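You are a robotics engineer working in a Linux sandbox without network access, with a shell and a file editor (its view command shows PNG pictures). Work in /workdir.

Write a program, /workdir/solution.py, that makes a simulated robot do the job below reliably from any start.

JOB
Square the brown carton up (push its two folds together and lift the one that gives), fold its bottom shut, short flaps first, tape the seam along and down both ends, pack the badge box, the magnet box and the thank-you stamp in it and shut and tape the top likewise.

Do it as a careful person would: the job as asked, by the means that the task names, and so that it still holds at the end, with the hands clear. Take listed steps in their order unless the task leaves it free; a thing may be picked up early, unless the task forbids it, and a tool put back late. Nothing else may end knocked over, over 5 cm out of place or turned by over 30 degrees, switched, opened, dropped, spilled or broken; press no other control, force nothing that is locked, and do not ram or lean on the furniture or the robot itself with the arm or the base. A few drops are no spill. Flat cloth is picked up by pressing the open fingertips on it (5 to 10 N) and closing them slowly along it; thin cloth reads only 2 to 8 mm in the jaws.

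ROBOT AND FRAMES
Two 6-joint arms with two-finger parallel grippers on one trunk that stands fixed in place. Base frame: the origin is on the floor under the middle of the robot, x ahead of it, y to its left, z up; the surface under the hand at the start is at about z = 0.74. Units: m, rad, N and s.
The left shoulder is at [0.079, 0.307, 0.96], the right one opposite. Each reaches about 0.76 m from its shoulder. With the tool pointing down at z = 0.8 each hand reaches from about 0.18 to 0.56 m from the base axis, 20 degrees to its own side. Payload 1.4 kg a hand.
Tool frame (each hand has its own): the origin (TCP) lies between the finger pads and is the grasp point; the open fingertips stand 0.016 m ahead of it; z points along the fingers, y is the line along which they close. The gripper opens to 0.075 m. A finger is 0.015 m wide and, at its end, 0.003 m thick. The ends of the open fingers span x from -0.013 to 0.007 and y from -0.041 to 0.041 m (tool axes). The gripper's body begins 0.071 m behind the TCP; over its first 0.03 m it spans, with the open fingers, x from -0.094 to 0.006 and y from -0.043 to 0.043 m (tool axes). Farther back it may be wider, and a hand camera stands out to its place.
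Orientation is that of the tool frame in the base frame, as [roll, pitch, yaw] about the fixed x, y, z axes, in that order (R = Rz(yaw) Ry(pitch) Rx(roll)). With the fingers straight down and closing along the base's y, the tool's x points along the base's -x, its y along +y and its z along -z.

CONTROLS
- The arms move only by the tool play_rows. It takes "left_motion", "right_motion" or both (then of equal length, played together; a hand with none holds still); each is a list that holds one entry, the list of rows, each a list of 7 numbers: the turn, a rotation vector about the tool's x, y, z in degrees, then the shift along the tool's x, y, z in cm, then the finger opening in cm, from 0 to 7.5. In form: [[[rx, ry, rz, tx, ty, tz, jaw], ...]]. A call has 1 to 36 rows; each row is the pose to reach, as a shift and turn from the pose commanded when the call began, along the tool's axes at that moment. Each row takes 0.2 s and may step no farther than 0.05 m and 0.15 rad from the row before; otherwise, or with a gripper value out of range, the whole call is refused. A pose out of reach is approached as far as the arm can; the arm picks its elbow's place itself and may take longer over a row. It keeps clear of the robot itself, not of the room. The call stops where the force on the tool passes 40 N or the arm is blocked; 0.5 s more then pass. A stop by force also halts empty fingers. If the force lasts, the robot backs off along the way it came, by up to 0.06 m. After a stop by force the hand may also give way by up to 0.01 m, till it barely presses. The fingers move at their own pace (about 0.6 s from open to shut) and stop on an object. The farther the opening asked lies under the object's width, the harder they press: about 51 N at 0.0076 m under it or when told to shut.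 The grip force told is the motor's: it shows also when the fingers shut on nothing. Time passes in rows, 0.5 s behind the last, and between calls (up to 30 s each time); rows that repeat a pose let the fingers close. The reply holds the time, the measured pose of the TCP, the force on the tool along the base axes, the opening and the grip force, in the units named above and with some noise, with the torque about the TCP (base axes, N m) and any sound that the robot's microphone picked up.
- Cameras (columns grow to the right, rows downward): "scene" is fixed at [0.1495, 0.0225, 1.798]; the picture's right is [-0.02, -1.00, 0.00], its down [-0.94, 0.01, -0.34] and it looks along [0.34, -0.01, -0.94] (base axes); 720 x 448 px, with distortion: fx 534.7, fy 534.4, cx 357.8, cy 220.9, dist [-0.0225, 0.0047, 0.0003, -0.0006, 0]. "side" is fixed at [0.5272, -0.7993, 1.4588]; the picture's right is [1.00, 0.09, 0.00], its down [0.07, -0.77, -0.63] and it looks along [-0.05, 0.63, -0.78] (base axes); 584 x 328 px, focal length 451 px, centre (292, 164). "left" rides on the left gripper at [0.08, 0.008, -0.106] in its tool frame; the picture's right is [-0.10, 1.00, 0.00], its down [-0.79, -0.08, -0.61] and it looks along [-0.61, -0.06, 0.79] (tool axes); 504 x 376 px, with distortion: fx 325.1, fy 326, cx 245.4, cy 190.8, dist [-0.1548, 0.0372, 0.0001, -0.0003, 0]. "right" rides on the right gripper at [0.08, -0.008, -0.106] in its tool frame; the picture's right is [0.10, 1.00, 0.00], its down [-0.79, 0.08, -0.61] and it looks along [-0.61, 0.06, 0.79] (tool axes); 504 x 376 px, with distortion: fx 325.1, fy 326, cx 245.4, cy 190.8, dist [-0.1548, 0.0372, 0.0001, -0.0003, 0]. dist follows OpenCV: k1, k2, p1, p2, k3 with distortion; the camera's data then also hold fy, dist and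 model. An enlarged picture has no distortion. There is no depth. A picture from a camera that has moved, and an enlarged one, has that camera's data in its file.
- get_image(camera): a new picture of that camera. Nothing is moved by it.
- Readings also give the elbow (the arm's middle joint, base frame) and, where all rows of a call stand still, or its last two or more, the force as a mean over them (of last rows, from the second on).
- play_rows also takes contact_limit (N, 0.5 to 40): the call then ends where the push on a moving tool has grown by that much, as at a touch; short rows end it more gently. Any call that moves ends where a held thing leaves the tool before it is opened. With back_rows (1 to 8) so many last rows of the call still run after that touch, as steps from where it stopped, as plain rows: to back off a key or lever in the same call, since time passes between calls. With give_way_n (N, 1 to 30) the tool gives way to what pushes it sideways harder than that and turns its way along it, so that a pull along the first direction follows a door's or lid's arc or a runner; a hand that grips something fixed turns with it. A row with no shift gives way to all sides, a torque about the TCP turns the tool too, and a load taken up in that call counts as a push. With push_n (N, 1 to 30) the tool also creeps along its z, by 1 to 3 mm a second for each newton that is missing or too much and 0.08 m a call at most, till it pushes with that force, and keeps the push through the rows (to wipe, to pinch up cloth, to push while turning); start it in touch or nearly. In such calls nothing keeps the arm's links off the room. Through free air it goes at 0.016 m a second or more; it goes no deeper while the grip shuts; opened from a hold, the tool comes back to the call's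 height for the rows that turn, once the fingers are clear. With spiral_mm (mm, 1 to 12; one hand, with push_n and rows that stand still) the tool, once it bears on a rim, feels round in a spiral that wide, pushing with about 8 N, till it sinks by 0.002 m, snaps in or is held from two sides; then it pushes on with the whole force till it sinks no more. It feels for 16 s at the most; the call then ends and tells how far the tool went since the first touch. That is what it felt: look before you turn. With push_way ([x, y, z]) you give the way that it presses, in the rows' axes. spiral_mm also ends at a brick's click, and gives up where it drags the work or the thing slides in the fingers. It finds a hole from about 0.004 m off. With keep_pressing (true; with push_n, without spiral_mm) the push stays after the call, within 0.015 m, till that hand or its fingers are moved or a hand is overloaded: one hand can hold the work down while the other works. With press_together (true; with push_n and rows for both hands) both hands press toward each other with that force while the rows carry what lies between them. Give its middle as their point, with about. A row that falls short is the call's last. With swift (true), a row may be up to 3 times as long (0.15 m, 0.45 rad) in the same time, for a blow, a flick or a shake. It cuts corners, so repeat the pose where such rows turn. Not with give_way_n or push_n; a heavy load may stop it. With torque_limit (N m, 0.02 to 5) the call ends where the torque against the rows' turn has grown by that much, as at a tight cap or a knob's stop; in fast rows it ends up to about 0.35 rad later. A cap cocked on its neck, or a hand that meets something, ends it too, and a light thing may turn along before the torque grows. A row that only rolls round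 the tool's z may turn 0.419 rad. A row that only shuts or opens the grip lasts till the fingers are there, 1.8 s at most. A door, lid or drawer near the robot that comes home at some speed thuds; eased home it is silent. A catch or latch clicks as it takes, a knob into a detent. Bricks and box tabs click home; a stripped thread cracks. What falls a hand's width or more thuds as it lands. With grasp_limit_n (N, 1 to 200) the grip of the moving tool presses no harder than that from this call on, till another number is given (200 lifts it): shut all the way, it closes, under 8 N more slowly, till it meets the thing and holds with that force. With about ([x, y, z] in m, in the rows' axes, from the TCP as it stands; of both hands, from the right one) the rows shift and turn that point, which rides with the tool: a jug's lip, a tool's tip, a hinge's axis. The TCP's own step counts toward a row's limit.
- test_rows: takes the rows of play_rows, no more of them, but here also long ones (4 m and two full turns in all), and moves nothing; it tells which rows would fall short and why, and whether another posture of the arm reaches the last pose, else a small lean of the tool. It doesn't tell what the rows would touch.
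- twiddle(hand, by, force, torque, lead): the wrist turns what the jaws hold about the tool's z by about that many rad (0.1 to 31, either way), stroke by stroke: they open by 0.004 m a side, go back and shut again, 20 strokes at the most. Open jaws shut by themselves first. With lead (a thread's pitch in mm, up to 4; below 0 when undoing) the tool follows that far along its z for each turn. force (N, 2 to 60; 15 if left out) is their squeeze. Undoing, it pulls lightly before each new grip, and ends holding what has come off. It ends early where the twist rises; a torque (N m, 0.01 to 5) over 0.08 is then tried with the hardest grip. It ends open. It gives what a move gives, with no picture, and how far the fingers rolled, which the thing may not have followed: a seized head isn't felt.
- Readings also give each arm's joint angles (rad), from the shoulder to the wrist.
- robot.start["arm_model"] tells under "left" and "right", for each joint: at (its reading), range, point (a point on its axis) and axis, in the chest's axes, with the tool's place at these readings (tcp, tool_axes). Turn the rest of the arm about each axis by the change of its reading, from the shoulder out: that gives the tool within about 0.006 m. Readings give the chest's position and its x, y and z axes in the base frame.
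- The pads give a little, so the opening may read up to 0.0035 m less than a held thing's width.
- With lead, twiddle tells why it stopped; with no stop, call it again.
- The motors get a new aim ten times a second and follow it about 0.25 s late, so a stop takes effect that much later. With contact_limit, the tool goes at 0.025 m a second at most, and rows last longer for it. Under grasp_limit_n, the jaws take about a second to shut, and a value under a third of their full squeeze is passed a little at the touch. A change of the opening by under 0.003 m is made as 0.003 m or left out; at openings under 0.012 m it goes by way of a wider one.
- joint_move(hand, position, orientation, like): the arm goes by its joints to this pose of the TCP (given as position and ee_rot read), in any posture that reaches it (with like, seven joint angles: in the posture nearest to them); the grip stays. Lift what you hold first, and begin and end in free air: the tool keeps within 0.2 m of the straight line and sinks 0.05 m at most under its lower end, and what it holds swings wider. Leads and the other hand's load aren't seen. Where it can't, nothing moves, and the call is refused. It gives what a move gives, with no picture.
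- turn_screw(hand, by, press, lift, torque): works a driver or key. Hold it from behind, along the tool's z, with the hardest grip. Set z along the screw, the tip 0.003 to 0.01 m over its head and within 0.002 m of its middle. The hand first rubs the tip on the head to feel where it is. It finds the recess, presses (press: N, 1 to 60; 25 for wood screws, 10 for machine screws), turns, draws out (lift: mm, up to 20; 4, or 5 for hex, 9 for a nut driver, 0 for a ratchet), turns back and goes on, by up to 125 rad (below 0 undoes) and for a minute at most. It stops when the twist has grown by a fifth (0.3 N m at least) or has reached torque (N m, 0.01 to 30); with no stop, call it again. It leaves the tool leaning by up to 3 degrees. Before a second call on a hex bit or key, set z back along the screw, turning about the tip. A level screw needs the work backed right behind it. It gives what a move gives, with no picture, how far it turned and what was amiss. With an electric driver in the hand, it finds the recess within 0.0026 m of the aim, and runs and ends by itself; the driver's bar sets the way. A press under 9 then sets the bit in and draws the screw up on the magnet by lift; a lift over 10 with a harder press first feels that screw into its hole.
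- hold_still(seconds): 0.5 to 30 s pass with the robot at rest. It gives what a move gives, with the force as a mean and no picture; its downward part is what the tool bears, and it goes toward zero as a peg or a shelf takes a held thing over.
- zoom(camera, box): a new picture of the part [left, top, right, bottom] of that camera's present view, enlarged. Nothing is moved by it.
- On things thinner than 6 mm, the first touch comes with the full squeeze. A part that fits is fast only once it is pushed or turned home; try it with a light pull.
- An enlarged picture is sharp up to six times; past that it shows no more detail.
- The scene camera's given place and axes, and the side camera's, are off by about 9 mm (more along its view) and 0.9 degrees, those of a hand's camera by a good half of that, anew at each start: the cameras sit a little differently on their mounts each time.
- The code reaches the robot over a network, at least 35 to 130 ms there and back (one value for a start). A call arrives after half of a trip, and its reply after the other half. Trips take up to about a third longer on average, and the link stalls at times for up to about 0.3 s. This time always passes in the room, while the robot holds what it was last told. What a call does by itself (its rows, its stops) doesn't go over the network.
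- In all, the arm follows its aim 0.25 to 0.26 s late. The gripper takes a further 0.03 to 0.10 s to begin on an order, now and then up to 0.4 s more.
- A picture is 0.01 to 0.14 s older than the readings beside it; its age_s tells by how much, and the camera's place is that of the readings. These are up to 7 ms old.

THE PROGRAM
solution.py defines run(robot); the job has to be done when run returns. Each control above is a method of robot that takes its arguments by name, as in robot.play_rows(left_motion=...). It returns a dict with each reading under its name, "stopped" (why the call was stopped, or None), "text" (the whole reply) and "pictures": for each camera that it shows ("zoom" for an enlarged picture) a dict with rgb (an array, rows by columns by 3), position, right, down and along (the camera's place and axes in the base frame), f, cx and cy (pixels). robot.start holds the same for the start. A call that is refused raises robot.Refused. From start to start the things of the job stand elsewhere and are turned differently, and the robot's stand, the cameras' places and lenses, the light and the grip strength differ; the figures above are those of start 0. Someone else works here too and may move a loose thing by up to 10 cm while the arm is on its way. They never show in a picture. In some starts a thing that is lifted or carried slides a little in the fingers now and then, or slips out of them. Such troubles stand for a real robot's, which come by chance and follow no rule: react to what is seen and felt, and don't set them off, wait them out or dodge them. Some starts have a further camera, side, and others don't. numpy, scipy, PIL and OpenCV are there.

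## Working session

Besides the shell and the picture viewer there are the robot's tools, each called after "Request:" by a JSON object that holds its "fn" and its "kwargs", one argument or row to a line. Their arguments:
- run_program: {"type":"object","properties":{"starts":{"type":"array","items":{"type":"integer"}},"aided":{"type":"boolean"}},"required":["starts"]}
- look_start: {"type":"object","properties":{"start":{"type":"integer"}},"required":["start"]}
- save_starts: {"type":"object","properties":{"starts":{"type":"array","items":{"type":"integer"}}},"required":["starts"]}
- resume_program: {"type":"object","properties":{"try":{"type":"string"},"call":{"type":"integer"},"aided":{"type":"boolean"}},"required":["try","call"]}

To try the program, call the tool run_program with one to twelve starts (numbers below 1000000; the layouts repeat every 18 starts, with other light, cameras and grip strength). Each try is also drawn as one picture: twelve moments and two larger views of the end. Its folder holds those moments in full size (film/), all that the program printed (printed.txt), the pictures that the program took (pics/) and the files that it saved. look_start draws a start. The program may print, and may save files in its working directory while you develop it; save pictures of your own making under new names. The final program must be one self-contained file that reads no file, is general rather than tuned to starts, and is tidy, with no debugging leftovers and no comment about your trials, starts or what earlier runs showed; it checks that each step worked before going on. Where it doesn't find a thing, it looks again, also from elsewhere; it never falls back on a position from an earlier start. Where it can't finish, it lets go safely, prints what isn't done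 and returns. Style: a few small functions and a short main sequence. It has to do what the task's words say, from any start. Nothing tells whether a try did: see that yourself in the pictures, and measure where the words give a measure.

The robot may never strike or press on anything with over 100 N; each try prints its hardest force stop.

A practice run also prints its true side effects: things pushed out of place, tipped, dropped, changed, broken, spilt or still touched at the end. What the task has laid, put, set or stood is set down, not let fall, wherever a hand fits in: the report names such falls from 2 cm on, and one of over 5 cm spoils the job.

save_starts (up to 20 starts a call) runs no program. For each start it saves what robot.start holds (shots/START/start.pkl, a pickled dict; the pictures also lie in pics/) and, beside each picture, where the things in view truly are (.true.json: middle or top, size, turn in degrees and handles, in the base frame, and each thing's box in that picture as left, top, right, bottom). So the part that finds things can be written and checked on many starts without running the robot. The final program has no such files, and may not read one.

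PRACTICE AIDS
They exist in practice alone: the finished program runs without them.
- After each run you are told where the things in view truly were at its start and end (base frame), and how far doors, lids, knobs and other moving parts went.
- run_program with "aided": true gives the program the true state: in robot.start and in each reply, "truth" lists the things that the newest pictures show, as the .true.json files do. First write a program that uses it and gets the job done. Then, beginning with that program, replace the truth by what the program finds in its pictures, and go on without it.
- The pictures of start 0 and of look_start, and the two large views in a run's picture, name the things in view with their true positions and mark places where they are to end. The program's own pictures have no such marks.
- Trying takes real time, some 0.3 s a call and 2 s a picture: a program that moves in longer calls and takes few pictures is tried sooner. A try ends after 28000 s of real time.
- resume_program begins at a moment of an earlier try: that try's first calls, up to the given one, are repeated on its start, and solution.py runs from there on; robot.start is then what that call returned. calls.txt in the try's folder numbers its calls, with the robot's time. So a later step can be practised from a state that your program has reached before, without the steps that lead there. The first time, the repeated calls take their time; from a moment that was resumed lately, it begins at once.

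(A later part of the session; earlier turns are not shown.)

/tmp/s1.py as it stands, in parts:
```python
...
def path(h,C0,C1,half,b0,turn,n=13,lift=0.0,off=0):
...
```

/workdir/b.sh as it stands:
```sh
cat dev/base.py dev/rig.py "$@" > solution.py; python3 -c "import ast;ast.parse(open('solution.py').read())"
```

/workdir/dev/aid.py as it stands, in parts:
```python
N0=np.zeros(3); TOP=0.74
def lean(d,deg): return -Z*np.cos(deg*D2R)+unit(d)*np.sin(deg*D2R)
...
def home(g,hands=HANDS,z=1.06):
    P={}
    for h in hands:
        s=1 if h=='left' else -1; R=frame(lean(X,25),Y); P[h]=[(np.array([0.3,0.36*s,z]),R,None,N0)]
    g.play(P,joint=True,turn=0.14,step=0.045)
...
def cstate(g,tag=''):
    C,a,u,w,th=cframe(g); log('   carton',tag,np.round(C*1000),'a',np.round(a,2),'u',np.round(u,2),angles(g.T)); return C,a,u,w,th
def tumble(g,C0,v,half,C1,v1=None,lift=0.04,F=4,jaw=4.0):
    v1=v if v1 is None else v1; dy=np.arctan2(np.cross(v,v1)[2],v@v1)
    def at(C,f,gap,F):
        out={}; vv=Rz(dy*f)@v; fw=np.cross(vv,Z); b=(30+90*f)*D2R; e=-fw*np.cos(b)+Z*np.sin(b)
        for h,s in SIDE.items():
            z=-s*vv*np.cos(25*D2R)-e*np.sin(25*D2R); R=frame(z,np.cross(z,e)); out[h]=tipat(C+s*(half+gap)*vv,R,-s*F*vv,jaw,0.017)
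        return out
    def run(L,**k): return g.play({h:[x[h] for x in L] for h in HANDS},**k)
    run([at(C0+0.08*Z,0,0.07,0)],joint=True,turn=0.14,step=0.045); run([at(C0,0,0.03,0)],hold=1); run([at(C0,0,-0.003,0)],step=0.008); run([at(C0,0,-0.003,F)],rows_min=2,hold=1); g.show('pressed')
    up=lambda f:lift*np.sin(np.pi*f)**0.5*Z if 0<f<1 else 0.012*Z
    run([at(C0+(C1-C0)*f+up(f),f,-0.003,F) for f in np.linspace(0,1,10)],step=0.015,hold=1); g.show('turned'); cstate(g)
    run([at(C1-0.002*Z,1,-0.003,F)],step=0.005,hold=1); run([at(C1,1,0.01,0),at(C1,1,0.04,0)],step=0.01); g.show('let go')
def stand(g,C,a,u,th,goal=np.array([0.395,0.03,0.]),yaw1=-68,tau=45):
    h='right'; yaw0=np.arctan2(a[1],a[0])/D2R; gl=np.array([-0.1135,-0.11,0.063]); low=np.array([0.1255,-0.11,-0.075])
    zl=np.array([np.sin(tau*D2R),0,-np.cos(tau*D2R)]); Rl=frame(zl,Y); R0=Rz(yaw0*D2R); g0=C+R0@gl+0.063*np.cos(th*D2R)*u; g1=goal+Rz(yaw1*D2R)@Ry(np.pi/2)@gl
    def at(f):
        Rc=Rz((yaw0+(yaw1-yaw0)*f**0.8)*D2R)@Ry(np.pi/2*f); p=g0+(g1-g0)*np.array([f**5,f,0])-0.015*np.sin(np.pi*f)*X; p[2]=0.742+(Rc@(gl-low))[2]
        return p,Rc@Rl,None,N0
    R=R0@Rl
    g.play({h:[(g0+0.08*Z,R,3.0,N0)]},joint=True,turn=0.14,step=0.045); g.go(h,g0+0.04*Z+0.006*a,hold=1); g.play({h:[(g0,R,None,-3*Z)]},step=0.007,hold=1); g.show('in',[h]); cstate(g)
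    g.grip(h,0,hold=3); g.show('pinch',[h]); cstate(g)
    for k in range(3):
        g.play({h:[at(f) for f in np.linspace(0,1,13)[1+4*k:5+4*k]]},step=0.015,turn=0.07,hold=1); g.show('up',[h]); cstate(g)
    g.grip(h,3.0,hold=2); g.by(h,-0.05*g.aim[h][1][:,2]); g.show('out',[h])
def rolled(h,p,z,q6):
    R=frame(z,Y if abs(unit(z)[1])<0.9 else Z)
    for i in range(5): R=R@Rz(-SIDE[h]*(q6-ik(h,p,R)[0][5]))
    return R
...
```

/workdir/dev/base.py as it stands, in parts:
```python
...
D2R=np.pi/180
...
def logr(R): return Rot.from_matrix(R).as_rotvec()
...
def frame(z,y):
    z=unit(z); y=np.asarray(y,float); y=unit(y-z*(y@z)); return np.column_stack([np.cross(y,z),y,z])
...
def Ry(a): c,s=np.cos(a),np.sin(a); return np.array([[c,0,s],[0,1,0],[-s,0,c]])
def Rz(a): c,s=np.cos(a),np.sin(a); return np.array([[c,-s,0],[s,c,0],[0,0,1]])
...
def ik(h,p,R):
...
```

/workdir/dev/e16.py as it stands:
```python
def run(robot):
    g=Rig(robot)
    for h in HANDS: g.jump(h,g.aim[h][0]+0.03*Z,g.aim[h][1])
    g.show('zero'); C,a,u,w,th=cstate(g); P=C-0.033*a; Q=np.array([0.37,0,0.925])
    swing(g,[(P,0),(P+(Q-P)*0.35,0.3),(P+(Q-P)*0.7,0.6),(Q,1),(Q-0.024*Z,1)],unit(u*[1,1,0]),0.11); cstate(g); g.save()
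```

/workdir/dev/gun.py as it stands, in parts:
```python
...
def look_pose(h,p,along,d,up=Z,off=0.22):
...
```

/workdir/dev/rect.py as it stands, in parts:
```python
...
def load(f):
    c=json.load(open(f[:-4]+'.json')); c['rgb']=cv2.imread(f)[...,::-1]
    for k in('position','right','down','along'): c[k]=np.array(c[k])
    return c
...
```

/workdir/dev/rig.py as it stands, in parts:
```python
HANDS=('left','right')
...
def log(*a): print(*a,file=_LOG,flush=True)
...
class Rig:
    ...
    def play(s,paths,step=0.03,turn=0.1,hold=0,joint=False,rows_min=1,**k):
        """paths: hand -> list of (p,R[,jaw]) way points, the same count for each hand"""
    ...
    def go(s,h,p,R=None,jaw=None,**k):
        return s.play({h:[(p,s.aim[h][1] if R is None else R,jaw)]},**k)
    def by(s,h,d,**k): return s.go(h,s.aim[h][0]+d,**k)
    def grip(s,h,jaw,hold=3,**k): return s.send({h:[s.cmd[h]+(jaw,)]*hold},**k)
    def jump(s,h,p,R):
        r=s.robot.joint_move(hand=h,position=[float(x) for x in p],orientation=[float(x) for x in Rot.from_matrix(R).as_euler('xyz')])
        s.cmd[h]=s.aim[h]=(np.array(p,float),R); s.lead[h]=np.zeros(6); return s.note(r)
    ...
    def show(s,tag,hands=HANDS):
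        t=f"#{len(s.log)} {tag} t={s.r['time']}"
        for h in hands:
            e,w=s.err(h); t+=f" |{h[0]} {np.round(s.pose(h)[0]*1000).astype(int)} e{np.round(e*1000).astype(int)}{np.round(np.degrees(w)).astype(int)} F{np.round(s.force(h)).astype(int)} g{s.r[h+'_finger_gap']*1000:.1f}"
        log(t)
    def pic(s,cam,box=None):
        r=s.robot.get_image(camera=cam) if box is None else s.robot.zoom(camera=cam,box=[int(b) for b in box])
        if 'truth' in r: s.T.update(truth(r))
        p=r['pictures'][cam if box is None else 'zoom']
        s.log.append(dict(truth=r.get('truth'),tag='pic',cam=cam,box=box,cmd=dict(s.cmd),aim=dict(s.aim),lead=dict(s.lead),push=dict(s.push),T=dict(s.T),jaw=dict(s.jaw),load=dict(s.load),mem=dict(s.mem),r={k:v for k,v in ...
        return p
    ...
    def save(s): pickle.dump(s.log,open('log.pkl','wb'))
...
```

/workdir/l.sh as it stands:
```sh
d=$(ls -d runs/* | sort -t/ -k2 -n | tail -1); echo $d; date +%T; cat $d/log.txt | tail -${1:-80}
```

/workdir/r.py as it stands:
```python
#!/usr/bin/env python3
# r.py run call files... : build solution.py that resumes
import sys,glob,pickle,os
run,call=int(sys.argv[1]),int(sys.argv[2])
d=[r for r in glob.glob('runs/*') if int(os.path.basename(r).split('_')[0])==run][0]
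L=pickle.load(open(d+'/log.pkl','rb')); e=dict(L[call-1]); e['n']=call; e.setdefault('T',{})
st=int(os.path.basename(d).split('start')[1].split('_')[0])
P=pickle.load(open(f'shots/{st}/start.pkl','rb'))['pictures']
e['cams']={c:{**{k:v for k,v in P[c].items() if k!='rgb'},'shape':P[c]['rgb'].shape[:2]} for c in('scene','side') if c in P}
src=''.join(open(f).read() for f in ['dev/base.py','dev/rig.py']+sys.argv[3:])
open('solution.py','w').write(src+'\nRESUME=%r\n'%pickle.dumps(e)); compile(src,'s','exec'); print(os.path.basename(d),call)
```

View /workdir/v/m.png

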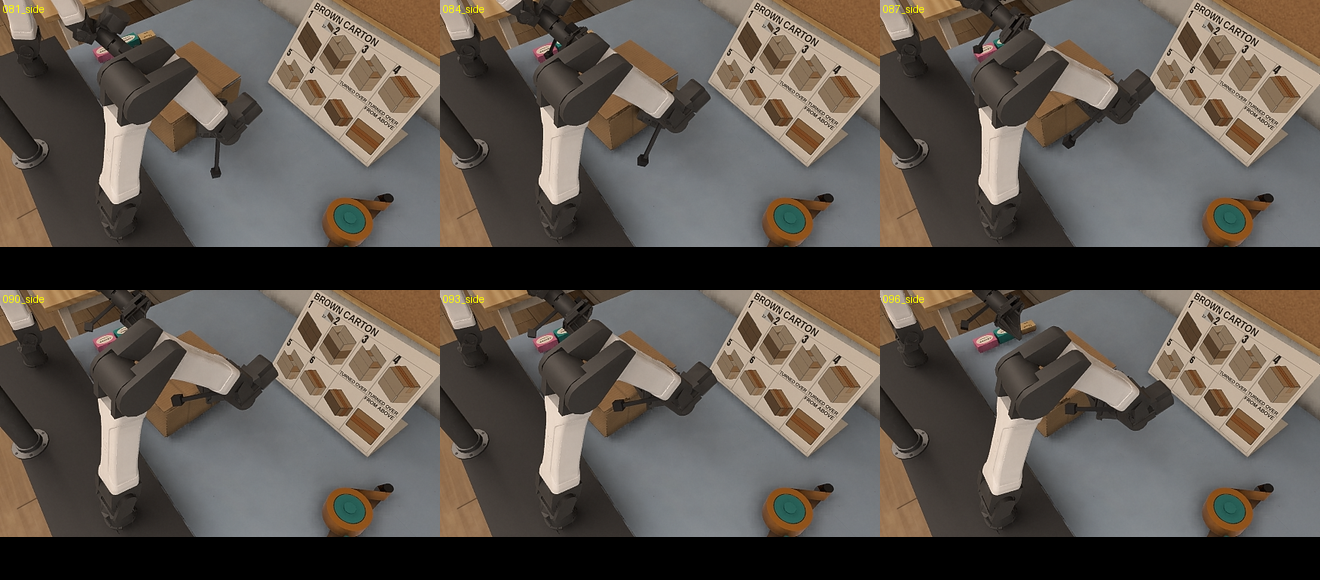

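```bash
cd /workdir && sed -i 's/unit(u\*\[1,1,0\]),0.11)/unit(u*[1,1,0]),0.11,F=9)/' dev/e16.py && ./r.py 23 53 dev/gun.py dev/aid.py dev/e16.py
```

```text
023_start1 53
```

Request:
{"fn": "resume_program", "kwargs": {
  "try": "023_start1",
  "call": 53,
  "aided": true
}}

```text
start 1: the program ran to its end; ended at 126 s after 25 calls; force stops 0; side effects: none; picture: runs/028_start1/film.png
truly, at the start (base frame, m): brown carton middle [0.357, -0.127, 0.742], turned -89.0 degrees; badge box middle [0.262, 0.081, 0.755], turned 151.0 degrees; brown carton inside top [0.312, -0.127, 0.818], turned -89.0 degrees; magnet box middle [0.373, 0.115, 0.757], turned -135.0 degrees; thank-you stamp middle [0.578, -0.041, 0.752], turned -154.0 degrees; brown carton back wall middle [0.358, -0.277, 0.751], turned to 178.0 degrees (shut 90.0, open 0.0); brown carton back bottom flap middle [0.269, -0.277, 0.751], turned to 0.0 degrees (shut 90.0, open 0.0); brown carton front bottom flap middle [0.268, -0.128, 0.742], turned to 0.0 degrees (shut 90.0, open 0.0); brown carton left wall middle [0.356, -0.092, 0.748], turned to 2.0 degrees (shut 90.0, open 0.0); brown carton back top flap middle [0.447, -0.276, 0.751], turned to 0.0 degrees (shut 90.0, open 0.0); brown carton left bottom flap middle [0.271, -0.092, 0.748], turned to 0.0 degrees (shut 90.0, open 0.0); brown carton front top flap middle [0.445, -0.126, 0.742], turned to 0.0 degrees (shut 90.0, open 0.0); brown carton left top flap middle [0.441, -0.091, 0.748], turned to 0.0 degrees (shut 90.0, open 0.0); teal tape gun middle [0.479, -0.595, 0.769], turned 20.0 degrees
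truly, at the end (base frame, m): brown carton middle [0.38, 0.064, 0.742], turned -92.0 degrees; badge box middle [0.294, 0.38, 0.755], turned 180.0 degrees; brown carton inside top [0.336, 0.066, 0.818], turned -92.0 degrees; magnet box middle [0.38, 0.38, 0.757], turned -179.0 degrees; thank-you stamp middle [0.46, 0.373, 0.752], turned 176.0 degrees; brown carton left wall middle [0.383, 0.15, 0.815], turned to 69.3 degrees (shut 90.0, open 0.0); brown carton left bottom flap middle [0.298, 0.152, 0.815], turned to -0.0 degrees (shut 90.0, open 0.0); brown carton right wall middle [0.376, -0.074, 0.813], turned to 69.3 degrees (shut 90.0, open 0.0); brown carton right top flap middle [0.461, -0.076, 0.813], turned to -0.0 degrees (shut 90.0, open 0.0); brown carton back wall middle [0.379, 0.012, 0.886], turned to 110.7 degrees (shut 90.0, open 0.0); brown carton left top flap middle [0.468, 0.147, 0.814], turned to 0.3 degrees (shut 90.0, open 0.0); brown carton back bottom flap middle [0.29, 0.014, 0.886], turned to 0.1 degrees (shut 90.0, open 0.0); brown carton right bottom flap middle [0.291, -0.071, 0.813], turned to -0.0 degrees (shut 90.0, open 0.0); brown carton back top flap middle [0.467, 0.009, 0.886], turned to 0.1 degrees (shut 90.0, open 0.0); brown carton front bottom flap middle [0.291, 0.067, 0.742], turned to 0.3 degrees (shut 90.0, open 0.0); brown carton front top flap middle [0.469, 0.062, 0.742], turned to 0.0 degrees (shut 90.0, open 0.0)
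truly, parts that move: brown carton back wall turns from 90 (shut) to 0 (open) degrees: 178 at the start, 97.1 to 178 on the way, 110.7 at the end; brown carton back bottom flap turns from 90 (shut) to 0 (open) degrees: 0 at the start, 0 to 0.1 on the way, 0.1 at the end; brown carton front bottom flap turns from 90 (shut) to 0 (open) degrees: 0 at the start, 0 to 0.3 on the way, 0.3 at the end; brown carton left wall turns from 90 (shut) to 0 (open) degrees: 2 at the start, 2 to 82.9 on the way, 69.3 at the end; brown carton back top flap turns from 90 (shut) to 0 (open) degrees: 0 at the start, 0 to 0.1 on the way, 0.1 at the end; brown carton left bottom flap turns from 90 (shut) to 0 (open) degrees: 0 at the start, 0 to 0 on the way, -0 at the end; brown carton front top flap turns from 90 (shut) to 0 (open) degrees: 0 at the start, 0 to 0 on the way, 0 at the end; brown carton left top flap turns from 90 (shut) to 0 (open) degrees: 0 at the start, 0 to 0.3 on the way, 0.3 at the end
```

```bash
cd /workdir && ./l.sh 30 && ./m.py -c 3 -w 440 -k side -s 1
```

```text
runs/028_start1
00:19:13
#55 zero t=108.3 |l [365 163 812] e[ -7   1 -10][0 1 0] F[ 0 -1 -2] g0.0 |r [ 403 -217  931] e[  3  -5 -16][-1  1  0] F[ 0 -1 -2] g0.0
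   carton  [388. -20. 818.] a [ 0.99  0.14 -0.  ] u [-0.14  0.99 -0.01] bB=0 fB=0 lB=-0 rB=-0 bT=0 fT=0 lT=0 rT=-0 bW=97 lW=83 rW=83
#61 pressed t=115.1 |l [342  85 840] e[  9 -12  13][-2 -3 -2] F[-2  5  2] g0.0 |r [ 358 -138  830] e[-10  11   3][3 2 2] F[ 3 -4  1] g0.0
   carton  [385. -27. 853.] a [ 0.99  0.1  -0.  ] u [-0.09  0.93 -0.35] bB=0 fB=0 lB=-0 rB=-0 bT=0 fT=0 lT=0 rT=-0 bW=123 lW=57 rW=57
#64 turn t=117.8 |l [339  84 886] e[  0 -22  22][-5 -4 -5] F[-1  0 -1] g0.0 |r [ 360 -126  868] e[-13  14   4][3 3 3] F[ 0 -1 -2] g0.0
   carton  [386.  -8. 848.] a [ 1.    0.06 -0.  ] u [-0.06  0.94 -0.33] bB=0 fB=0 lB=-0 rB=-0 bT=0 fT=0 lT=0 rT=-0 bW=130 lW=50 rW=50
#67 turn t=120.2 |l [339  96 918] e[ -5 -19  17][-4 -2 -4] F[ 0 -1 -2] g0.0 |r [ 365 -116  907] e[-14  15   5][3 2 3] F[-1  0 -2] g0.0
   carton  [380.  38. 814.] a [ 1.   -0.03 -0.  ] u [ 0.03  1.   -0.01] bB=0 fB=0 lB=-0 rB=-0 bT=0 fT=0 lT=0 rT=-0 bW=111 lW=69 rW=69
#70 turn t=122.9 |l [342 108 946] e[ -6 -15  13][-3 -1 -4] F[-3  0  0] g0.0 |r [ 368 -106  941] e[-16  17   7][3 2 3] F[ 0  1 -1] g0.0
   carton  [380.  38. 814.] a [ 1.   -0.03 -0.  ] u [ 0.03  1.   -0.01] bB=0 fB=0 lB=-0 rB=-0 bT=0 fT=0 lT=0 rT=-0 bW=111 lW=69 rW=69
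#73 turn t=124.4 |l [343 107 920] e[ -5 -16  11][-4 -1 -4] F[0 0 1] g0.0 |r [ 368 -107  918] e[-15  17   9][4 2 3] F[ 0 -1  1] g0.0
   carton  [380.  38. 814.] a [ 1.   -0.03 -0.  ] u [ 0.03  1.   -0.01] bB=0 fB=0 lB=-0 rB=-0 bT=0 fT=0 lT=0 rT=-0 bW=111 lW=69 rW=69
#76 let go t=126.1 |l [342 161 906] e[-1 -1 -3][0 1 0] F[-1 -1  0] g0.0 |r [ 387 -160  913] e[-2  4  3][1 0 0] F[-2  1  1] g0.0
   carton  [380.  38. 814.] a [ 1.   -0.03 -0.  ] u [ 0.03  1.   -0.01] bB=0 fB=0 lB=-0 rB=-0 bT=0 fT=0 lT=0 rT=-0 bW=111 lW=69 rW=69
runs/028_start1 6 (1320, 580)
```

View /workdir/v/m.png

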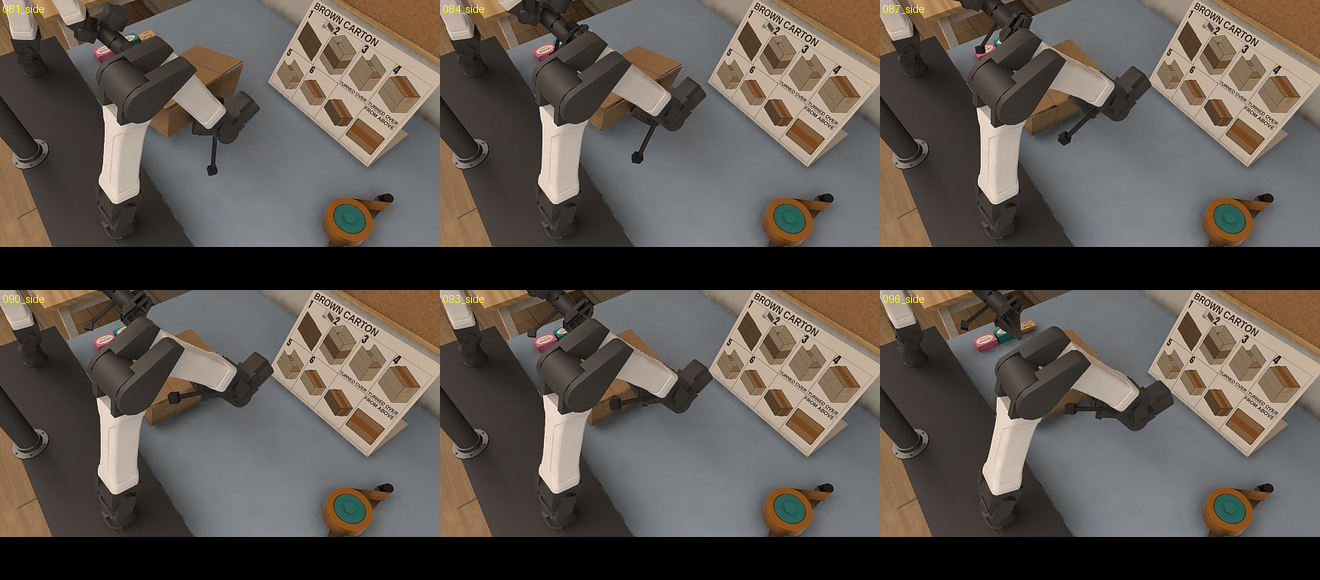

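```bash
cd /workdir && python3 - <<'E'
s=open('dev/aid.py').read()
s=s[:s.index('def stand(')]+s[s.index('def rolled('):]
s=s[:s.index('def tumble(')]+s[s.index('def rolled('):]
s+='''def stand(g,C,a,u,th,goal=np.array([0.395,0.03,0.]),yaw1=-68,tau=52,wg=0.0):
    h='right'; yaw0=np.arctan2(a[1],a[0])/D2R; gl=np.array([-0.1105,-0.11,wg]); low=np.array([0.1255,-0.11,-0.075])
    Rl=frame([np.sin(tau*D2R),0,-np.cos(tau*D2R)],Y); R0=Rz(yaw0*D2R); g0=C+R0@gl+0.01*a; g1=goal+Rz(yaw1*D2R)@Ry(np.pi/2)@gl
    def at(f):
        Rc=Rz((yaw0+(yaw1-yaw0)*f**0.8)*D2R)@Ry(np.pi/2*f); p=g0+(g1-g0)*np.array([f**5,f,0])-0.015*np.sin(np.pi*f)*X; p[2]=0.742+(Rc@(gl-low))[2]
        return p,Rc@Rl,None,N0
    R=R0@Rl; log([round(ik(h,*at(f)[:2])[1],2) for f in np.linspace(0,1,9)],ik(h,g0-0.05*a+0.02*Z,R))
    g.play({h:[(g0-0.05*a+0.12*Z,R,4.0,N0)]},joint=True,turn=0.14,step=0.045); g.go(h,g0-0.05*a+0.015*Z,hold=1); g.go(h,g0,step=0.01,hold=1); g.show('in',[h]); cstate(g)
    g.grip(h,0,hold=3); g.show('pinch',[h]); cstate(g)
    for k in range(3):
        g.play({h:[at(f) for f in np.linspace(0,1,13)[1+4*k:5+4*k]]},step=0.015,turn=0.07,hold=1); g.show('up',[h]); cstate(g)
    g.grip(h,3.0,hold=2); g.by(h,-0.05*g.aim[h][1][:,2]); g.show('out',[h])
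'''
open('dev/aid.py','w').write(s)
E
cat > dev/e16.py <<'E'
def run(robot):
    g=Rig(robot)
    for h in HANDS: g.jump(h,g.aim[h][0]+0.03*Z,g.aim[h][1])
    home(g)
    g.show('zero'); C,a,u,w,th=cstate(g)
    stand(g,C,a,u,th); cstate(g); g.save()
E
./r.py 23 53 dev/gun.py dev/aid.py dev/e16.py
```

```text
023_start1 53
```

Request:
{"fn": "resume_program", "kwargs": {
  "try": "023_start1",
  "call": 53,
  "aided": true
}}

```text
start 1: the program ran to its end; ended at 129 s after 26 calls; force stops 0; side effects: none; picture: runs/029_start1/film.png
truly, at the start (base frame, m): brown carton middle [0.357, -0.127, 0.742], turned -89.0 degrees; badge box middle [0.262, 0.081, 0.755], turned 151.0 degrees; brown carton inside top [0.312, -0.127, 0.818], turned -89.0 degrees; magnet box middle [0.373, 0.115, 0.757], turned -135.0 degrees; thank-you stamp middle [0.578, -0.041, 0.752], turned -154.0 degrees; brown carton back wall middle [0.358, -0.277, 0.751], turned to 178.0 degrees (shut 90.0, open 0.0); brown carton back bottom flap middle [0.269, -0.277, 0.751], turned to 0.0 degrees (shut 90.0, open 0.0); brown carton front bottom flap middle [0.268, -0.128, 0.742], turned to 0.0 degrees (shut 90.0, open 0.0); brown carton left wall middle [0.356, -0.092, 0.748], turned to 2.0 degrees (shut 90.0, open 0.0); brown carton back top flap middle [0.447, -0.276, 0.751], turned to 0.0 degrees (shut 90.0, open 0.0); brown carton left bottom flap middle [0.271, -0.092, 0.748], turned to 0.0 degrees (shut 90.0, open 0.0); brown carton front top flap middle [0.445, -0.126, 0.742], turned to 0.0 degrees (shut 90.0, open 0.0); brown carton left top flap middle [0.441, -0.091, 0.748], turned to 0.0 degrees (shut 90.0, open 0.0); teal tape gun middle [0.479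, -0.595, 0.769], turned 20.0 degrees
truly, at the end (base frame, m): brown carton middle [0.408, 0.001, 0.742], turned -79.0 degrees; badge box middle [0.294, 0.38, 0.755], turned 180.0 degrees; magnet box middle [0.38, 0.38, 0.757], turned -179.0 degrees; thank-you stamp middle [0.46, 0.373, 0.752], turned 176.0 degrees; brown carton back bottom flap middle [0.324, -0.035, 0.894], turned to -0.1 degrees (shut 90.0, open 0.0); brown carton back wall middle [0.411, -0.017, 0.894], turned to 97.3 degrees (shut 90.0, open 0.0); brown carton back top flap middle [0.499, 0.0, 0.894], turned to 0.0 degrees (shut 90.0, open 0.0); brown carton right bottom flap middle [0.348, -0.134, 0.818], turned to -0.0 degrees (shut 90.0, open 0.0); brown carton left bottom flap middle [0.305, 0.085, 0.818], turned to -0.0 degrees (shut 90.0, open 0.0); brown carton right wall middle [0.431, -0.118, 0.818], turned to 82.7 degrees (shut 90.0, open 0.0); brown carton left wall middle [0.388, 0.102, 0.818], turned to 82.7 degrees (shut 90.0, open 0.0); brown carton front bottom flap middle [0.321, -0.016, 0.742], turned to 0.3 degrees (shut 90.0, open 0.0); brown carton right top flap middle [0.515, -0.101, 0.818], turned to -0.0 degrees (shut 90.0, open 0.0); brown carton left top flap middle [0.471, 0.118, 0.818], turned to 0.3 degrees (shut 90.0, open 0.0); brown carton front top flap middle [0.495, 0.019, 0.742], turned to 0.5 degrees (shut 90.0, open 0.0)
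truly, parts that move: brown carton back wall turns from 90 (shut) to 0 (open) degrees: 178 at the start, 97.2 to 178 on the way, 97.3 at the end; brown carton back bottom flap turns from 90 (shut) to 0 (open) degrees: 0 at the start, -0.1 to 0 on the way, -0.1 at the end; brown carton front bottom flap turns from 90 (shut) to 0 (open) degrees: 0 at the start, 0 to 0.3 on the way, 0.3 at the end; brown carton left wall turns from 90 (shut) to 0 (open) degrees: 2 at the start, 2 to 82.8 on the way, 82.7 at the end; brown carton back top flap turns from 90 (shut) to 0 (open) degrees: 0 at the start, 0 to 0 on the way, 0 at the end; brown carton left bottom flap turns from 90 (shut) to 0 (open) degrees: 0 at the start, 0 to 0 on the way, -0 at the end; brown carton front top flap turns from 90 (shut) to 0 (open) degrees: 0 at the start, 0 to 0.5 on the way, 0.5 at the end; brown carton left top flap turns from 90 (shut) to 0 (open) degrees: 0 at the start, 0 to 0.3 on the way, 0.3 at the end
```

```bash
cd /workdir && ./l.sh 30 && ./m.py -c 3 -w 440 -k side -s 1
```

```text
runs/029_start1
00:21:18
#56 zero t=110.6 |l [ 305  354 1066] e[ 5 -6  6][ 0 -3  0] F[-1  0 -2] g0.0 |r [ 298 -363 1062] e[-2 -3  2][-1  0 -1] F[1 1 1] g0.0
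   carton  [388. -20. 818.] a [ 0.99  0.14 -0.  ] u [-0.14  0.99 -0.01] bB=0 fB=0 lB=-0 rB=-0 bT=0 fT=0 lT=0 rT=-0 bW=97 lW=83 rW=83
[np.float64(0.2), np.float64(0.58), np.float64(0.79), np.float64(0.48), np.float64(0.29), np.float64(0.19), np.float64(0.2), np.float64(0.32), np.float64(0.32)] (array([ 0.9778, -0.3184,  2.9211, -0.1696,  2.1961,  0.5993]), np.float64(0.13293980972855257))
  !! 60 right hand out of reach, approached as far as the arm can row 3 (row 3: the arm would meet the robot's body; short by 0.014 m and 0.0 rad)
  !! 61 right hand out of reach, approached as far as the arm can row 1 (row 1: the arm would meet the robot's body; short by 0.016 m and 0.035 rad)
#61 in t=115.1 |r [ 253 -152  868] e[0 0 0][0 0 0] F[ 0 -1  1] g40.2
   carton  [388. -20. 818.] a [ 0.99  0.14 -0.  ] u [-0.14  0.99 -0.01] bB=0 fB=0 lB=-0 rB=-0 bT=0 fT=0 lT=0 rT=-0 bW=97 lW=83 rW=83
#64 pinch t=116.6 |r [ 253 -152  868] e[0 1 0][0 0 0] F[0 0 1] g0.0
   carton  [388. -20. 818.] a [ 0.99  0.14 -0.  ] u [-0.14  0.99 -0.01] bB=0 fB=0 lB=-0 rB=-0 bT=0 fT=0 lT=0 rT=-0 bW=97 lW=83 rW=83
  !! 67 right hand out of reach, approached as far as the arm can row 2 (row 2: the arm would meet the robot's body; short by 0.005 m and 0.017 rad)
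#67 up t=117.7 |r [ 271 -149  853] e[0 0 0][0 0 0] F[-2 -1  1] g0.0
   carton  [388. -20. 818.] a [ 0.99  0.14 -0.  ] u [-0.14  0.99 -0.02] bB=0 fB=0 lB=-0 rB=-0 bT=0 fT=0 lT=0 rT=-0 bW=97 lW=83 rW=83
#70 up t=122.8 |r [294 -52 992] e[5 3 8][2 0 0] F[-2 -2 -1] g0.0
   carton  [410.  -8. 818.] a [ 0.98  0.19 -0.  ] u [-0.19  0.98 -0.01] bB=-0 fB=0 lB=-0 rB=-0 bT=0 fT=0 lT=0 rT=-0 bW=97 lW=83 rW=83
#73 up t=126.1 |r [298  -7 987] e[5 4 9][2 0 0] F[2 2 0] g0.0
   carton  [410.  -8. 818.] a [ 0.98  0.19 -0.  ] u [-0.19  0.98 -0.01] bB=-0 fB=0 lB=-0 rB=-0 bT=0 fT=0 lT=0 rT=-0 bW=97 lW=83 rW=83
#77 out t=128.4 |r [ 315  -37 1030] e[10  3 12][ 3 -1 -1] F[-1  0 -2] g30.0
   carton  [410.  -8. 818.] a [ 0.98  0.19 -0.  ] u [-0.19  0.98 -0.01] bB=-0 fB=0 lB=-0 rB=-0 bT=0 fT=0 lT=0 rT=-0 bW=97 lW=83 rW=83
runs/029_start1 6 (1320, 580)
```

View /workdir/v/m.png

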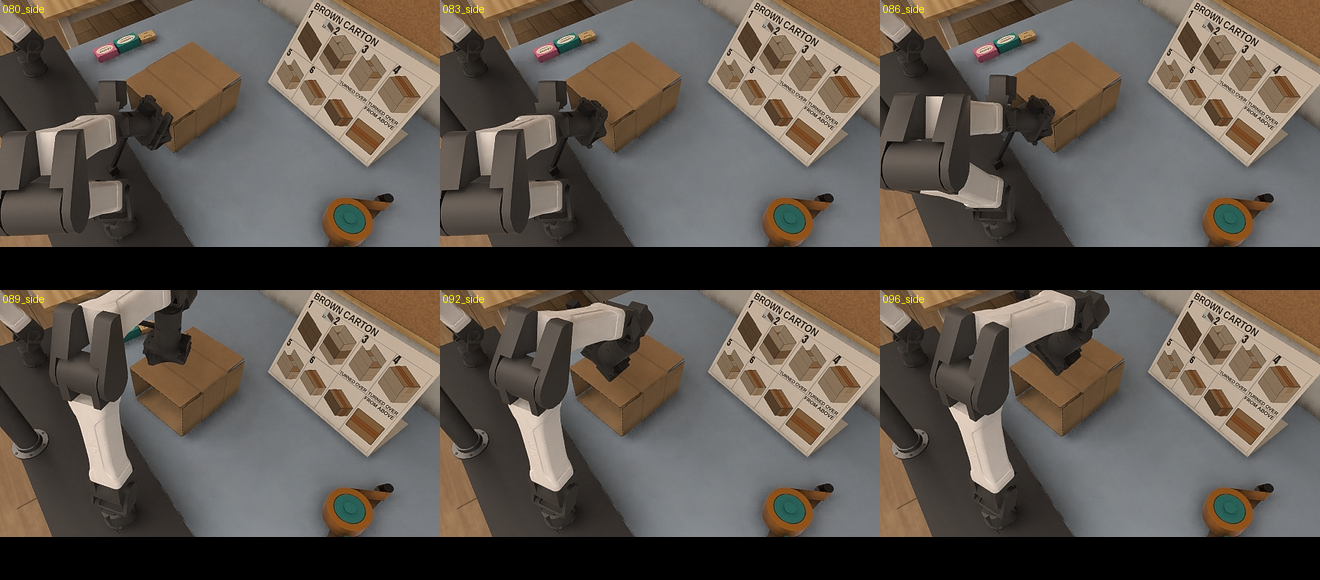

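```bash
cd /workdir && cat > dev/e17.py <<'E'
def run(robot):
    g=Rig(robot); h='right'; g.jump(h,[0.36,-0.15,1.0],frame(lean(X,40),Y)); p0,R0=g.cmd[h]; out=[]
    for y in(-0.15,-0.05):
     for z in(0.80,0.83,0.86):
      for tau in(45,55):
        for yaw in(0,20,40):
            R=Rz(yaw*D2R)@frame(lean(X,tau),Y); xs=np.arange(0.38,0.195,-0.01)
            rows=[[float(v) for v in(*np.degrees(logr(R0.T@R)),*(100*R0.T@(np.array([x,y,z])-p0)),4.0)] for x in xs]
            r=robot.test_rows(right_motion=[rows]); out.append((y,z,tau,yaw,xs,r['text']))
    log(out[0][-1]); log(out[5][-1]); pickle.dump(out,open('guard.pkl','wb'))
E
./b.sh dev/gun.py dev/aid.py dev/e17.py
```

```text
(no output)
```

Request:
{"fn": "run_program", "kwargs": {
  "starts": [1]
}}

```text
start 1: the program ran to its end; ended at 3 s after 37 calls; force stops 0; side effects: none; picture: runs/030_start1/film.png
truly, at the start (base frame, m): brown carton middle [0.357, -0.127, 0.742], turned -89.0 degrees; badge box middle [0.262, 0.081, 0.755], turned 151.0 degrees; brown carton inside top [0.312, -0.127, 0.818], turned -89.0 degrees; magnet box middle [0.373, 0.115, 0.757], turned -135.0 degrees; thank-you stamp middle [0.578, -0.041, 0.752], turned -154.0 degrees; brown carton back wall middle [0.358, -0.277, 0.751], turned to 178.0 degrees (shut 90.0, open 0.0); brown carton back bottom flap middle [0.269, -0.277, 0.751], turned to 0.0 degrees (shut 90.0, open 0.0); brown carton front bottom flap middle [0.268, -0.128, 0.742], turned to 0.0 degrees (shut 90.0, open 0.0); brown carton left wall middle [0.356, -0.092, 0.748], turned to 2.0 degrees (shut 90.0, open 0.0); brown carton back top flap middle [0.447, -0.276, 0.751], turned to 0.0 degrees (shut 90.0, open 0.0);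 brown carton left bottom flap middle [0.271, -0.092, 0.748], turned to 0.0 degrees (shut 90.0, open 0.0); brown carton front top flap middle [0.445, -0.126, 0.742], turned to 0.0 degrees (shut 90.0, open 0.0); brown carton left top flap middle [0.441, -0.091, 0.748], turned to 0.0 degrees (shut 90.0, open 0.0); teal tape gun middle [0.479, -0.595, 0.769], turned 20.0 degrees
truly, at the end (base frame, m): brown carton middle [0.357, -0.127, 0.742], turned -89.0 degrees; badge box middle [0.262, 0.081, 0.755], turned 151.0 degrees; brown carton inside top [0.312, -0.127, 0.818], turned -89.0 degrees; magnet box middle [0.373, 0.115, 0.757], turned -135.0 degrees; thank-you stamp middle [0.578, -0.041, 0.752], turned -154.0 degrees; brown carton left wall middle [0.356, -0.092, 0.748], turned to 2.0 degrees (shut 90.0, open 0.0); brown carton left bottom flap middle [0.271, -0.092, 0.748], turned to 0.0 degrees (shut 90.0, open 0.0); brown carton left top flap middle [0.441, -0.091, 0.748], turned to 0.0 degrees (shut 90.0, open 0.0); brown carton front bottom flap middle [0.268, -0.128, 0.742], turned to 0.0 degrees (shut 90.0, open 0.0); brown carton front top flap middle [0.445, -0.126, 0.742], turned to 0.0 degrees (shut 90.0, open 0.0); brown carton back wall middle [0.358, -0.277, 0.751], turned to 178.0 degrees (shut 90.0, open 0.0); brown carton back bottom flap middle [0.269, -0.277, 0.751], turned to 0.0 degrees (shut 90.0, open 0.0); brown carton back top flap middle [0.447, -0.276, 0.751], turned to 0.0 degrees (shut 90.0, open 0.0)
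truly, parts that move: brown carton back wall turns from 90 (shut) to 0 (open) degrees: 178 at the start, 178 to 178 on the way, 178 at the end; brown carton back bottom flap turns from 90 (shut) to 0 (open) degrees: 0 at the start, 0 to 0 on the way, 0 at the end; brown carton front bottom flap turns from 90 (shut) to 0 (open) degrees: 0 at the start, 0 to 0 on the way, 0 at the end; brown carton left wall turns from 90 (shut) to 0 (open) degrees: 2 at the start, 2 to 2 on the way, 2 at the end; brown carton back top flap turns from 90 (shut) to 0 (open) degrees: 0 at the start, 0 to 0 on the way, 0 at the end; brown carton left bottom flap turns from 90 (shut) to 0 (open) degrees: 0 at the start, 0 to 0 on the way, 0 at the end; brown carton front top flap turns from 90 (shut) to 0 (open) degrees: 0 at the start, 0 to 0 on the way, 0 at the end; brown carton left top flap turns from 90 (shut) to 0 (open) degrees: 0 at the start, 0 to 0 on the way, 0 at the end
```

```bash
cd /workdir && ./l.sh 30 | cut -c1-1500
```

```text
runs/030_start1
00:22:11
right hand would fall short: row 7, 8, 9, 10, 11, 12, 13, 14, 15, 16, 17, 18, 19 (row 7: the arm would meet the robot's body; short by 0.004 m and 0.0 rad; no clear posture reaches the last pose from here; it does with the tool turned by [0.0, 0.524, 0.0] rad about the base axes)
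right hand would fall short: row 11, 12, 13, 14, 15, 16, 17, 18, 19 (row 11: joint 3 at its end (1 is at the shoulder); short by 0.009 m and 0.0 rad; no clear posture reaches the last pose from here)
```

```bash
cd /workdir && python3 - <<'E'
import pickle,re,sys
sys.path.insert(0,'dev')
from base import *
for y,z,tau,yaw,xs,t in pickle.load(open('runs/030_start1/guard.pkl','rb')):
    m=re.search(r'\(row (\d+): ([^;]*); short by ([\d.]+)',t)
    if not m: print(y,z,tau,yaw,'all ok'); continue
    x=xs[int(m[1])-1]+float(m[3]); R=Rz(yaw*D2R)@frame(-Z*np.cos(tau*D2R)+X*np.sin(tau*D2R),Y); p=np.array([x,y,z])
    print(y,z,tau,yaw,round(x,3),m[2][:24],'cam',np.round(p+R@[0.08,-0.008,-0.106],3),'wrist',np.round(p-R@[0.044,0,0.1663],3))
E
```

```text
-0.15 0.8 45 0 0.324 the arm would meet the r cam [ 0.192 -0.158  0.818] wrist [ 0.238 -0.15   0.949]
-0.15 0.8 45 20 0.314 the arm would meet the r cam [ 0.193 -0.203  0.818] wrist [ 0.233 -0.18   0.949]
-0.15 0.8 45 40 0.286 the arm would meet the r cam [ 0.19  -0.241  0.818] wrist [ 0.22  -0.206  0.949]
-0.15 0.8 55 0 0.325 the arm would meet the r cam [ 0.192 -0.158  0.795] wrist [ 0.214 -0.15   0.931]
-0.15 0.8 55 20 0.316 the arm would meet the r cam [ 0.194 -0.203  0.795] wrist [ 0.212 -0.188  0.931]
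-0.15 0.8 55 40 0.289 joint 3 at its end (1 is cam [ 0.192 -0.241  0.795] wrist [ 0.204 -0.221  0.931]
-0.15 0.83 45 0 0.324 the arm would meet the r cam [ 0.192 -0.158  0.848] wrist [ 0.238 -0.15   0.979]
-0.15 0.83 45 20 0.314 the arm would meet the r cam [ 0.193 -0.203  0.848] wrist [ 0.233 -0.18   0.979]
-0.15 0.83 45 40 0.287 the arm would meet the r cam [ 0.191 -0.241  0.848] wrist [ 0.221 -0.206  0.979]
-0.15 0.83 55 0 0.325 the arm would meet the r cam [ 0.192 -0.158  0.825] wrist [ 0.214 -0.15   0.961]
-0.15 0.83 55 20 0.316 the arm would meet the r cam [ 0.194 -0.203  0.825] wrist [ 0.212 -0.188  0.961]
-0.15 0.83 55 40 0.289 the arm would meet the r cam [ 0.192 -0.241  0.825] wrist [ 0.204 -0.221  0.961]
-0.15 0.86 45 0 all ok
-0.15 0.86 45 20 0.241 the arm would meet the r cam [ 0.12  -0.203  0.878] wrist [ 0.16  -0.18   1.009]
-0.15 0.86 45 40 0.225 the arm would meet the r cam [ 0.129 -0.241  0.878] wrist [ 0.159 -0.206  1.009]
-0.15 0.86 55 0 0.324 the arm would meet the r cam [ 0.191 -0.158  0.855] wrist [ 0.213 -0.15   0.991]
-0.15 0.86 55 20 0.315 the arm would meet the r cam [ 0.193 -0.203  0.855] wrist [ 0.211 -0.188  0.991]
-0.15 0.86 55 40 0.288 the arm would meet the r cam [ 0.191 -0.241  0.855] wrist [ 0.203 -0.221  0.991]
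-0.05 0.8 45 0 0.48 the arm would meet the o cam [ 0.348 -0.058  0.818] wrist [ 0.394 -0.05   0.949]
-0.05 0.8 45 20 0.345 the arm would meet the o cam [ 0.224 -0.103  0.818] wrist [ 0.264 -0.08   0.949]
-0.05 0.8 45 40 0.286 the arm would meet the r cam [ 0.19  -0.141  0.818] wrist [ 0.22  -0.106  0.949]
-0.05 0.8 55 0 0.481 the arm would meet the o cam [ 0.348 -0.058  0.795] wrist [ 0.37  -0.05   0.931]
-0.05 0.8 55 20 0.316 the arm would meet the r cam [ 0.194 -0.103  0.795] wrist [ 0.212 -0.088  0.931]
-0.05 0.8 55 40 0.289 the arm would meet the r cam [ 0.192 -0.141  0.795] wrist [ 0.204 -0.121  0.931]
-0.05 0.83 45 0 0.458 the arm would meet the o cam [ 0.326 -0.058  0.848] wrist [ 0.372 -0.05   0.979]
-0.05 0.83 45 20 0.43 the arm would meet the o cam [ 0.309 -0.103  0.848] wrist [ 0.349 -0.08   0.979]
-0.05 0.83 45 40 0.287 the arm would meet the r cam [ 0.191 -0.141  0.848] wrist [ 0.221 -0.106  0.979]
-0.05 0.83 55 0 0.46 the arm would meet the o cam [ 0.327 -0.058  0.825] wrist [ 0.349 -0.05   0.961]
-0.05 0.83 55 20 0.316 the arm would meet the r cam [ 0.194 -0.103  0.825] wrist [ 0.212 -0.088  0.961]
-0.05 0.83 55 40 0.289 the arm would meet the r cam [ 0.192 -0.141  0.825] wrist [ 0.204 -0.121  0.961]
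-0.05 0.86 45 0 0.436 the arm would meet the o cam [ 0.304 -0.058  0.878] wrist [ 0.35  -0.05   1.009]
-0.05 0.86 45 20 0.408 the arm would meet the o cam [ 0.287 -0.103  0.878] wrist [ 0.327 -0.08   1.009]
-0.05 0.86 45 40 all ok
-0.05 0.86 55 0 0.439 the arm would meet the o cam [ 0.306 -0.058  0.855] wrist [ 0.328 -0.05   0.991]
-0.05 0.86 55 20 0.392 the arm would meet the o cam [ 0.27  -0.103  0.855] wrist [ 0.288 -0.088  0.991]
-0.05 0.86 55 40 0.288 the arm would meet the r cam [ 0.191 -0.141  0.855] wrist [ 0.203 -0.121  0.991]
```

```bash
cd /workdir && python3 - <<'E'
import pickle,re
for y,z,tau,yaw,xs,t in pickle.load(open('runs/030_start1/guard.pkl','rb'))[18:20]: print(t)
E
cat > dev/e17.py <<'E'
def run(robot):
    g=Rig(robot); P=np.array([0.42,-0.08,0.9])
    for k,(R,jaw) in enumerate([(frame(-Z,Y),0),(frame(-Z,X),0),(frame(-Z,X),5)]):
        g.play({'right':[(P,R,jaw)]},joint=True,hold=3)
        if k==0: g.go('left',*look_pose('left',P+0.07*Z,[0.0,-1,-0.1],0.3,off=0.3),joint=True,jaw=7.5,hold=2)
        p=g.pic('left'); g.show(str(k))
    g.save()
E
./b.sh dev/gun.py dev/aid.py dev/e17.py; cat dev/rect.py
```

```text
right hand would fall short: row 1, 2, 3, 4, 5, 6, 7, 8, 9, 10, 11, 12, 13, 14, 15, 16, 17, 18, 19 (row 1: the arm would meet the other arm; short by 0.1 m and 0.035 rad; no clear posture reaches the last pose from here)
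right hand would fall short: row 5, 6, 7, 8, 9, 10, 11, 12, 13, 14, 15, 16, 17, 18, 19 (row 5: the arm would meet the other arm; short by 0.005 m and 0.0 rad; no clear posture reaches the last pose from here)
import numpy as np, json, cv2, sys
def load(f):
    c=json.load(open(f[:-4]+'.json')); c['rgb']=cv2.imread(f)[...,::-1]
    for k in('position','right','down','along'): c[k]=np.array(c[k])
    return c
def proj(c,P):
    d=P-c['position']; z=d@c['along']; x=(d@c['right'])/z; y=(d@c['down'])/z
    if c.get('dist') is not None:
        k1,k2,p1,p2,k3=c['dist']; r=x*x+y*y; s=1+k1*r+k2*r*r+k3*r**3
        x,y=x*s+2*p1*x*y+p2*(r+2*x*x),y*s+p1*(r+2*y*y)+2*p2*x*y
    return np.stack([c['cx']+c['f']*x,c['cy']+c.get('fy',c['f'])*y],-1)
def rect(c,o,a,b,ra,rb,res):
    A,B=np.meshgrid(np.arange(*ra,res),np.arange(rb[1],rb[0],-res)); P=o+A[...,None]*a+B[...,None]*b
    uv=proj(c,P).astype(np.float32); return cv2.remap(np.ascontiguousarray(c['rgb']),uv[...,0],uv[...,1],cv2.INTER_CUBIC)
def grid(im,ra,rb,res,step=0.02):
    im=im.copy()
    for x in np.arange(np.ceil(ra[0]/step)*step,ra[1],step):
        u=int((x-ra[0])/res); im[::3,u]=(255,255,0); cv2.putText(im,f'{x*1000:.0f}',(u+2,12),0,0.4,(255,255,0))
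    for y in np.arange(np.ceil(rb[0]/step)*step,rb[1],step):
        v=min(int((rb[1]-y)/res),im.shape[0]-1); im[v,::3]=(255,255,0); cv2.putText(im,f'{y*1000:.0f}',(2,v-2),0,0.4,(255,255,0))
    return im
```

Request:
{"fn": "run_program", "kwargs": {
  "starts": [1],
  "aided": true
}}

```text
start 1: the program ran to its end; ended at 15 s after 7 calls; force stops 0; side effects: none; picture: runs/031_start1/film.png
truly, at the start (base frame, m): brown carton middle [0.357, -0.127, 0.742], turned -89.0 degrees; badge box middle [0.262, 0.081, 0.755], turned 151.0 degrees; brown carton inside top [0.312, -0.127, 0.818], turned -89.0 degrees; magnet box middle [0.373, 0.115, 0.757], turned -135.0 degrees; thank-you stamp middle [0.578, -0.041, 0.752], turned -154.0 degrees; brown carton back wall middle [0.358, -0.277, 0.751], turned to 178.0 degrees (shut 90.0, open 0.0); brown carton back bottom flap middle [0.269, -0.277, 0.751], turned to 0.0 degrees (shut 90.0, open 0.0); brown carton front bottom flap middle [0.268, -0.128, 0.742], turned to 0.0 degrees (shut 90.0, open 0.0); brown carton left wall middle [0.356, -0.092, 0.748], turned to 2.0 degrees (shut 90.0, open 0.0); brown carton back top flap middle [0.447, -0.276, 0.751], turned to 0.0 degrees (shut 90.0, open 0.0); brown carton left bottom flap middle [0.271, -0.092, 0.748], turned to 0.0 degrees (shut 90.0, open 0.0); brown carton front top flap middle [0.445, -0.126, 0.742], turned to 0.0 degrees (shut 90.0, open 0.0); brown carton left top flap middle [0.441, -0.091, 0.748], turned to 0.0 degrees (shut 90.0, open 0.0); teal tape gun middle [0.479, -0.595, 0.769], turned 20.0 degrees
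truly, at the end (base frame, m): brown carton middle [0.357, -0.127, 0.742], turned -89.0 degrees; badge box middle [0.262, 0.081, 0.755], turned 151.0 degrees; brown carton inside top [0.312, -0.127, 0.818], turned -89.0 degrees; magnet box middle [0.373, 0.115, 0.757], turned -135.0 degrees; thank-you stamp middle [0.578, -0.041, 0.752], turned -154.0 degrees; brown carton left top flap middle [0.441, -0.091, 0.748], turned to 0.0 degrees (shut 90.0, open 0.0); brown carton left wall middle [0.356, -0.092, 0.748], turned to 2.0 degrees (shut 90.0, open 0.0); brown carton front top flap middle [0.445, -0.126, 0.742], turned to 0.0 degrees (shut 90.0, open 0.0); brown carton left bottom flap middle [0.271, -0.092, 0.748], turned to 0.0 degrees (shut 90.0, open 0.0); brown carton front bottom flap middle [0.268, -0.128, 0.742], turned to 0.0 degrees (shut 90.0, open 0.0); brown carton back top flap middle [0.447, -0.276, 0.751], turned to 0.0 degrees (shut 90.0, open 0.0); brown carton back wall middle [0.358, -0.277, 0.751], turned to 178.0 degrees (shut 90.0, open 0.0); brown carton back bottom flap middle [0.269, -0.277, 0.751], turned to 0.0 degrees (shut 90.0, open 0.0); leaflet middle [0.786, -0.284, 0.873], turned -89.0 degrees
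truly, parts that move: brown carton back wall turns from 90 (shut) to 0 (open) degrees: 178 at the start, 178 to 178 on the way, 178 at the end; brown carton back bottom flap turns from 90 (shut) to 0 (open) degrees: 0 at the start, 0 to 0 on the way, 0 at the end; brown carton front bottom flap turns from 90 (shut) to 0 (open) degrees: 0 at the start, 0 to 0 on the way, 0 at the end; brown carton left wall turns from 90 (shut) to 0 (open) degrees: 2 at the start, 2 to 2 on the way, 2 at the end; brown carton back top flap turns from 90 (shut) to 0 (open) degrees: 0 at the start, 0 to 0 on the way, 0 at the end; brown carton left bottom flap turns from 90 (shut) to 0 (open) degrees: 0 at the start, 0 to 0 on the way, 0 at the end; brown carton front top flap turns from 90 (shut) to 0 (open) degrees: 0 at the start, 0 to 0 on the way, 0 at the end; brown carton left top flap turns from 90 (shut) to 0 (open) degrees: 0 at the start, 0 to 0 on the way, 0 at the end
```

```bash
cd /workdir && ./l.sh 30 | cut -c1-1500; ./m.py -c 3 -w 504
```

```text
runs/031_start1
00:23:28
#3 0 t=8.8 |l [384  90 997] e[ 0 -1  1][0 0 0] F[ 2 -1  0] g74.9 |r [418 -78 898] e[-2  2 -2][0 0 0] F[-3 -2 -1] g0.0
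#5 1 t=13.2 |l [384  90 997] e[-1 -1  1][0 0 0] F[ 2 -1  0] g74.9 |r [418 -79 896] e[-2  1 -4][0 1 0] F[3 2 0] g0.0
#7 2 t=14.9 |l [384  90 997] e[-1  0  1][0 0 0] F[ 2 -1  0] g74.9 |r [418 -79 896] e[-2  1 -4][0 1 0] F[3 2 0] g49.5
runs/031_start1 3 (1512, 332)
```

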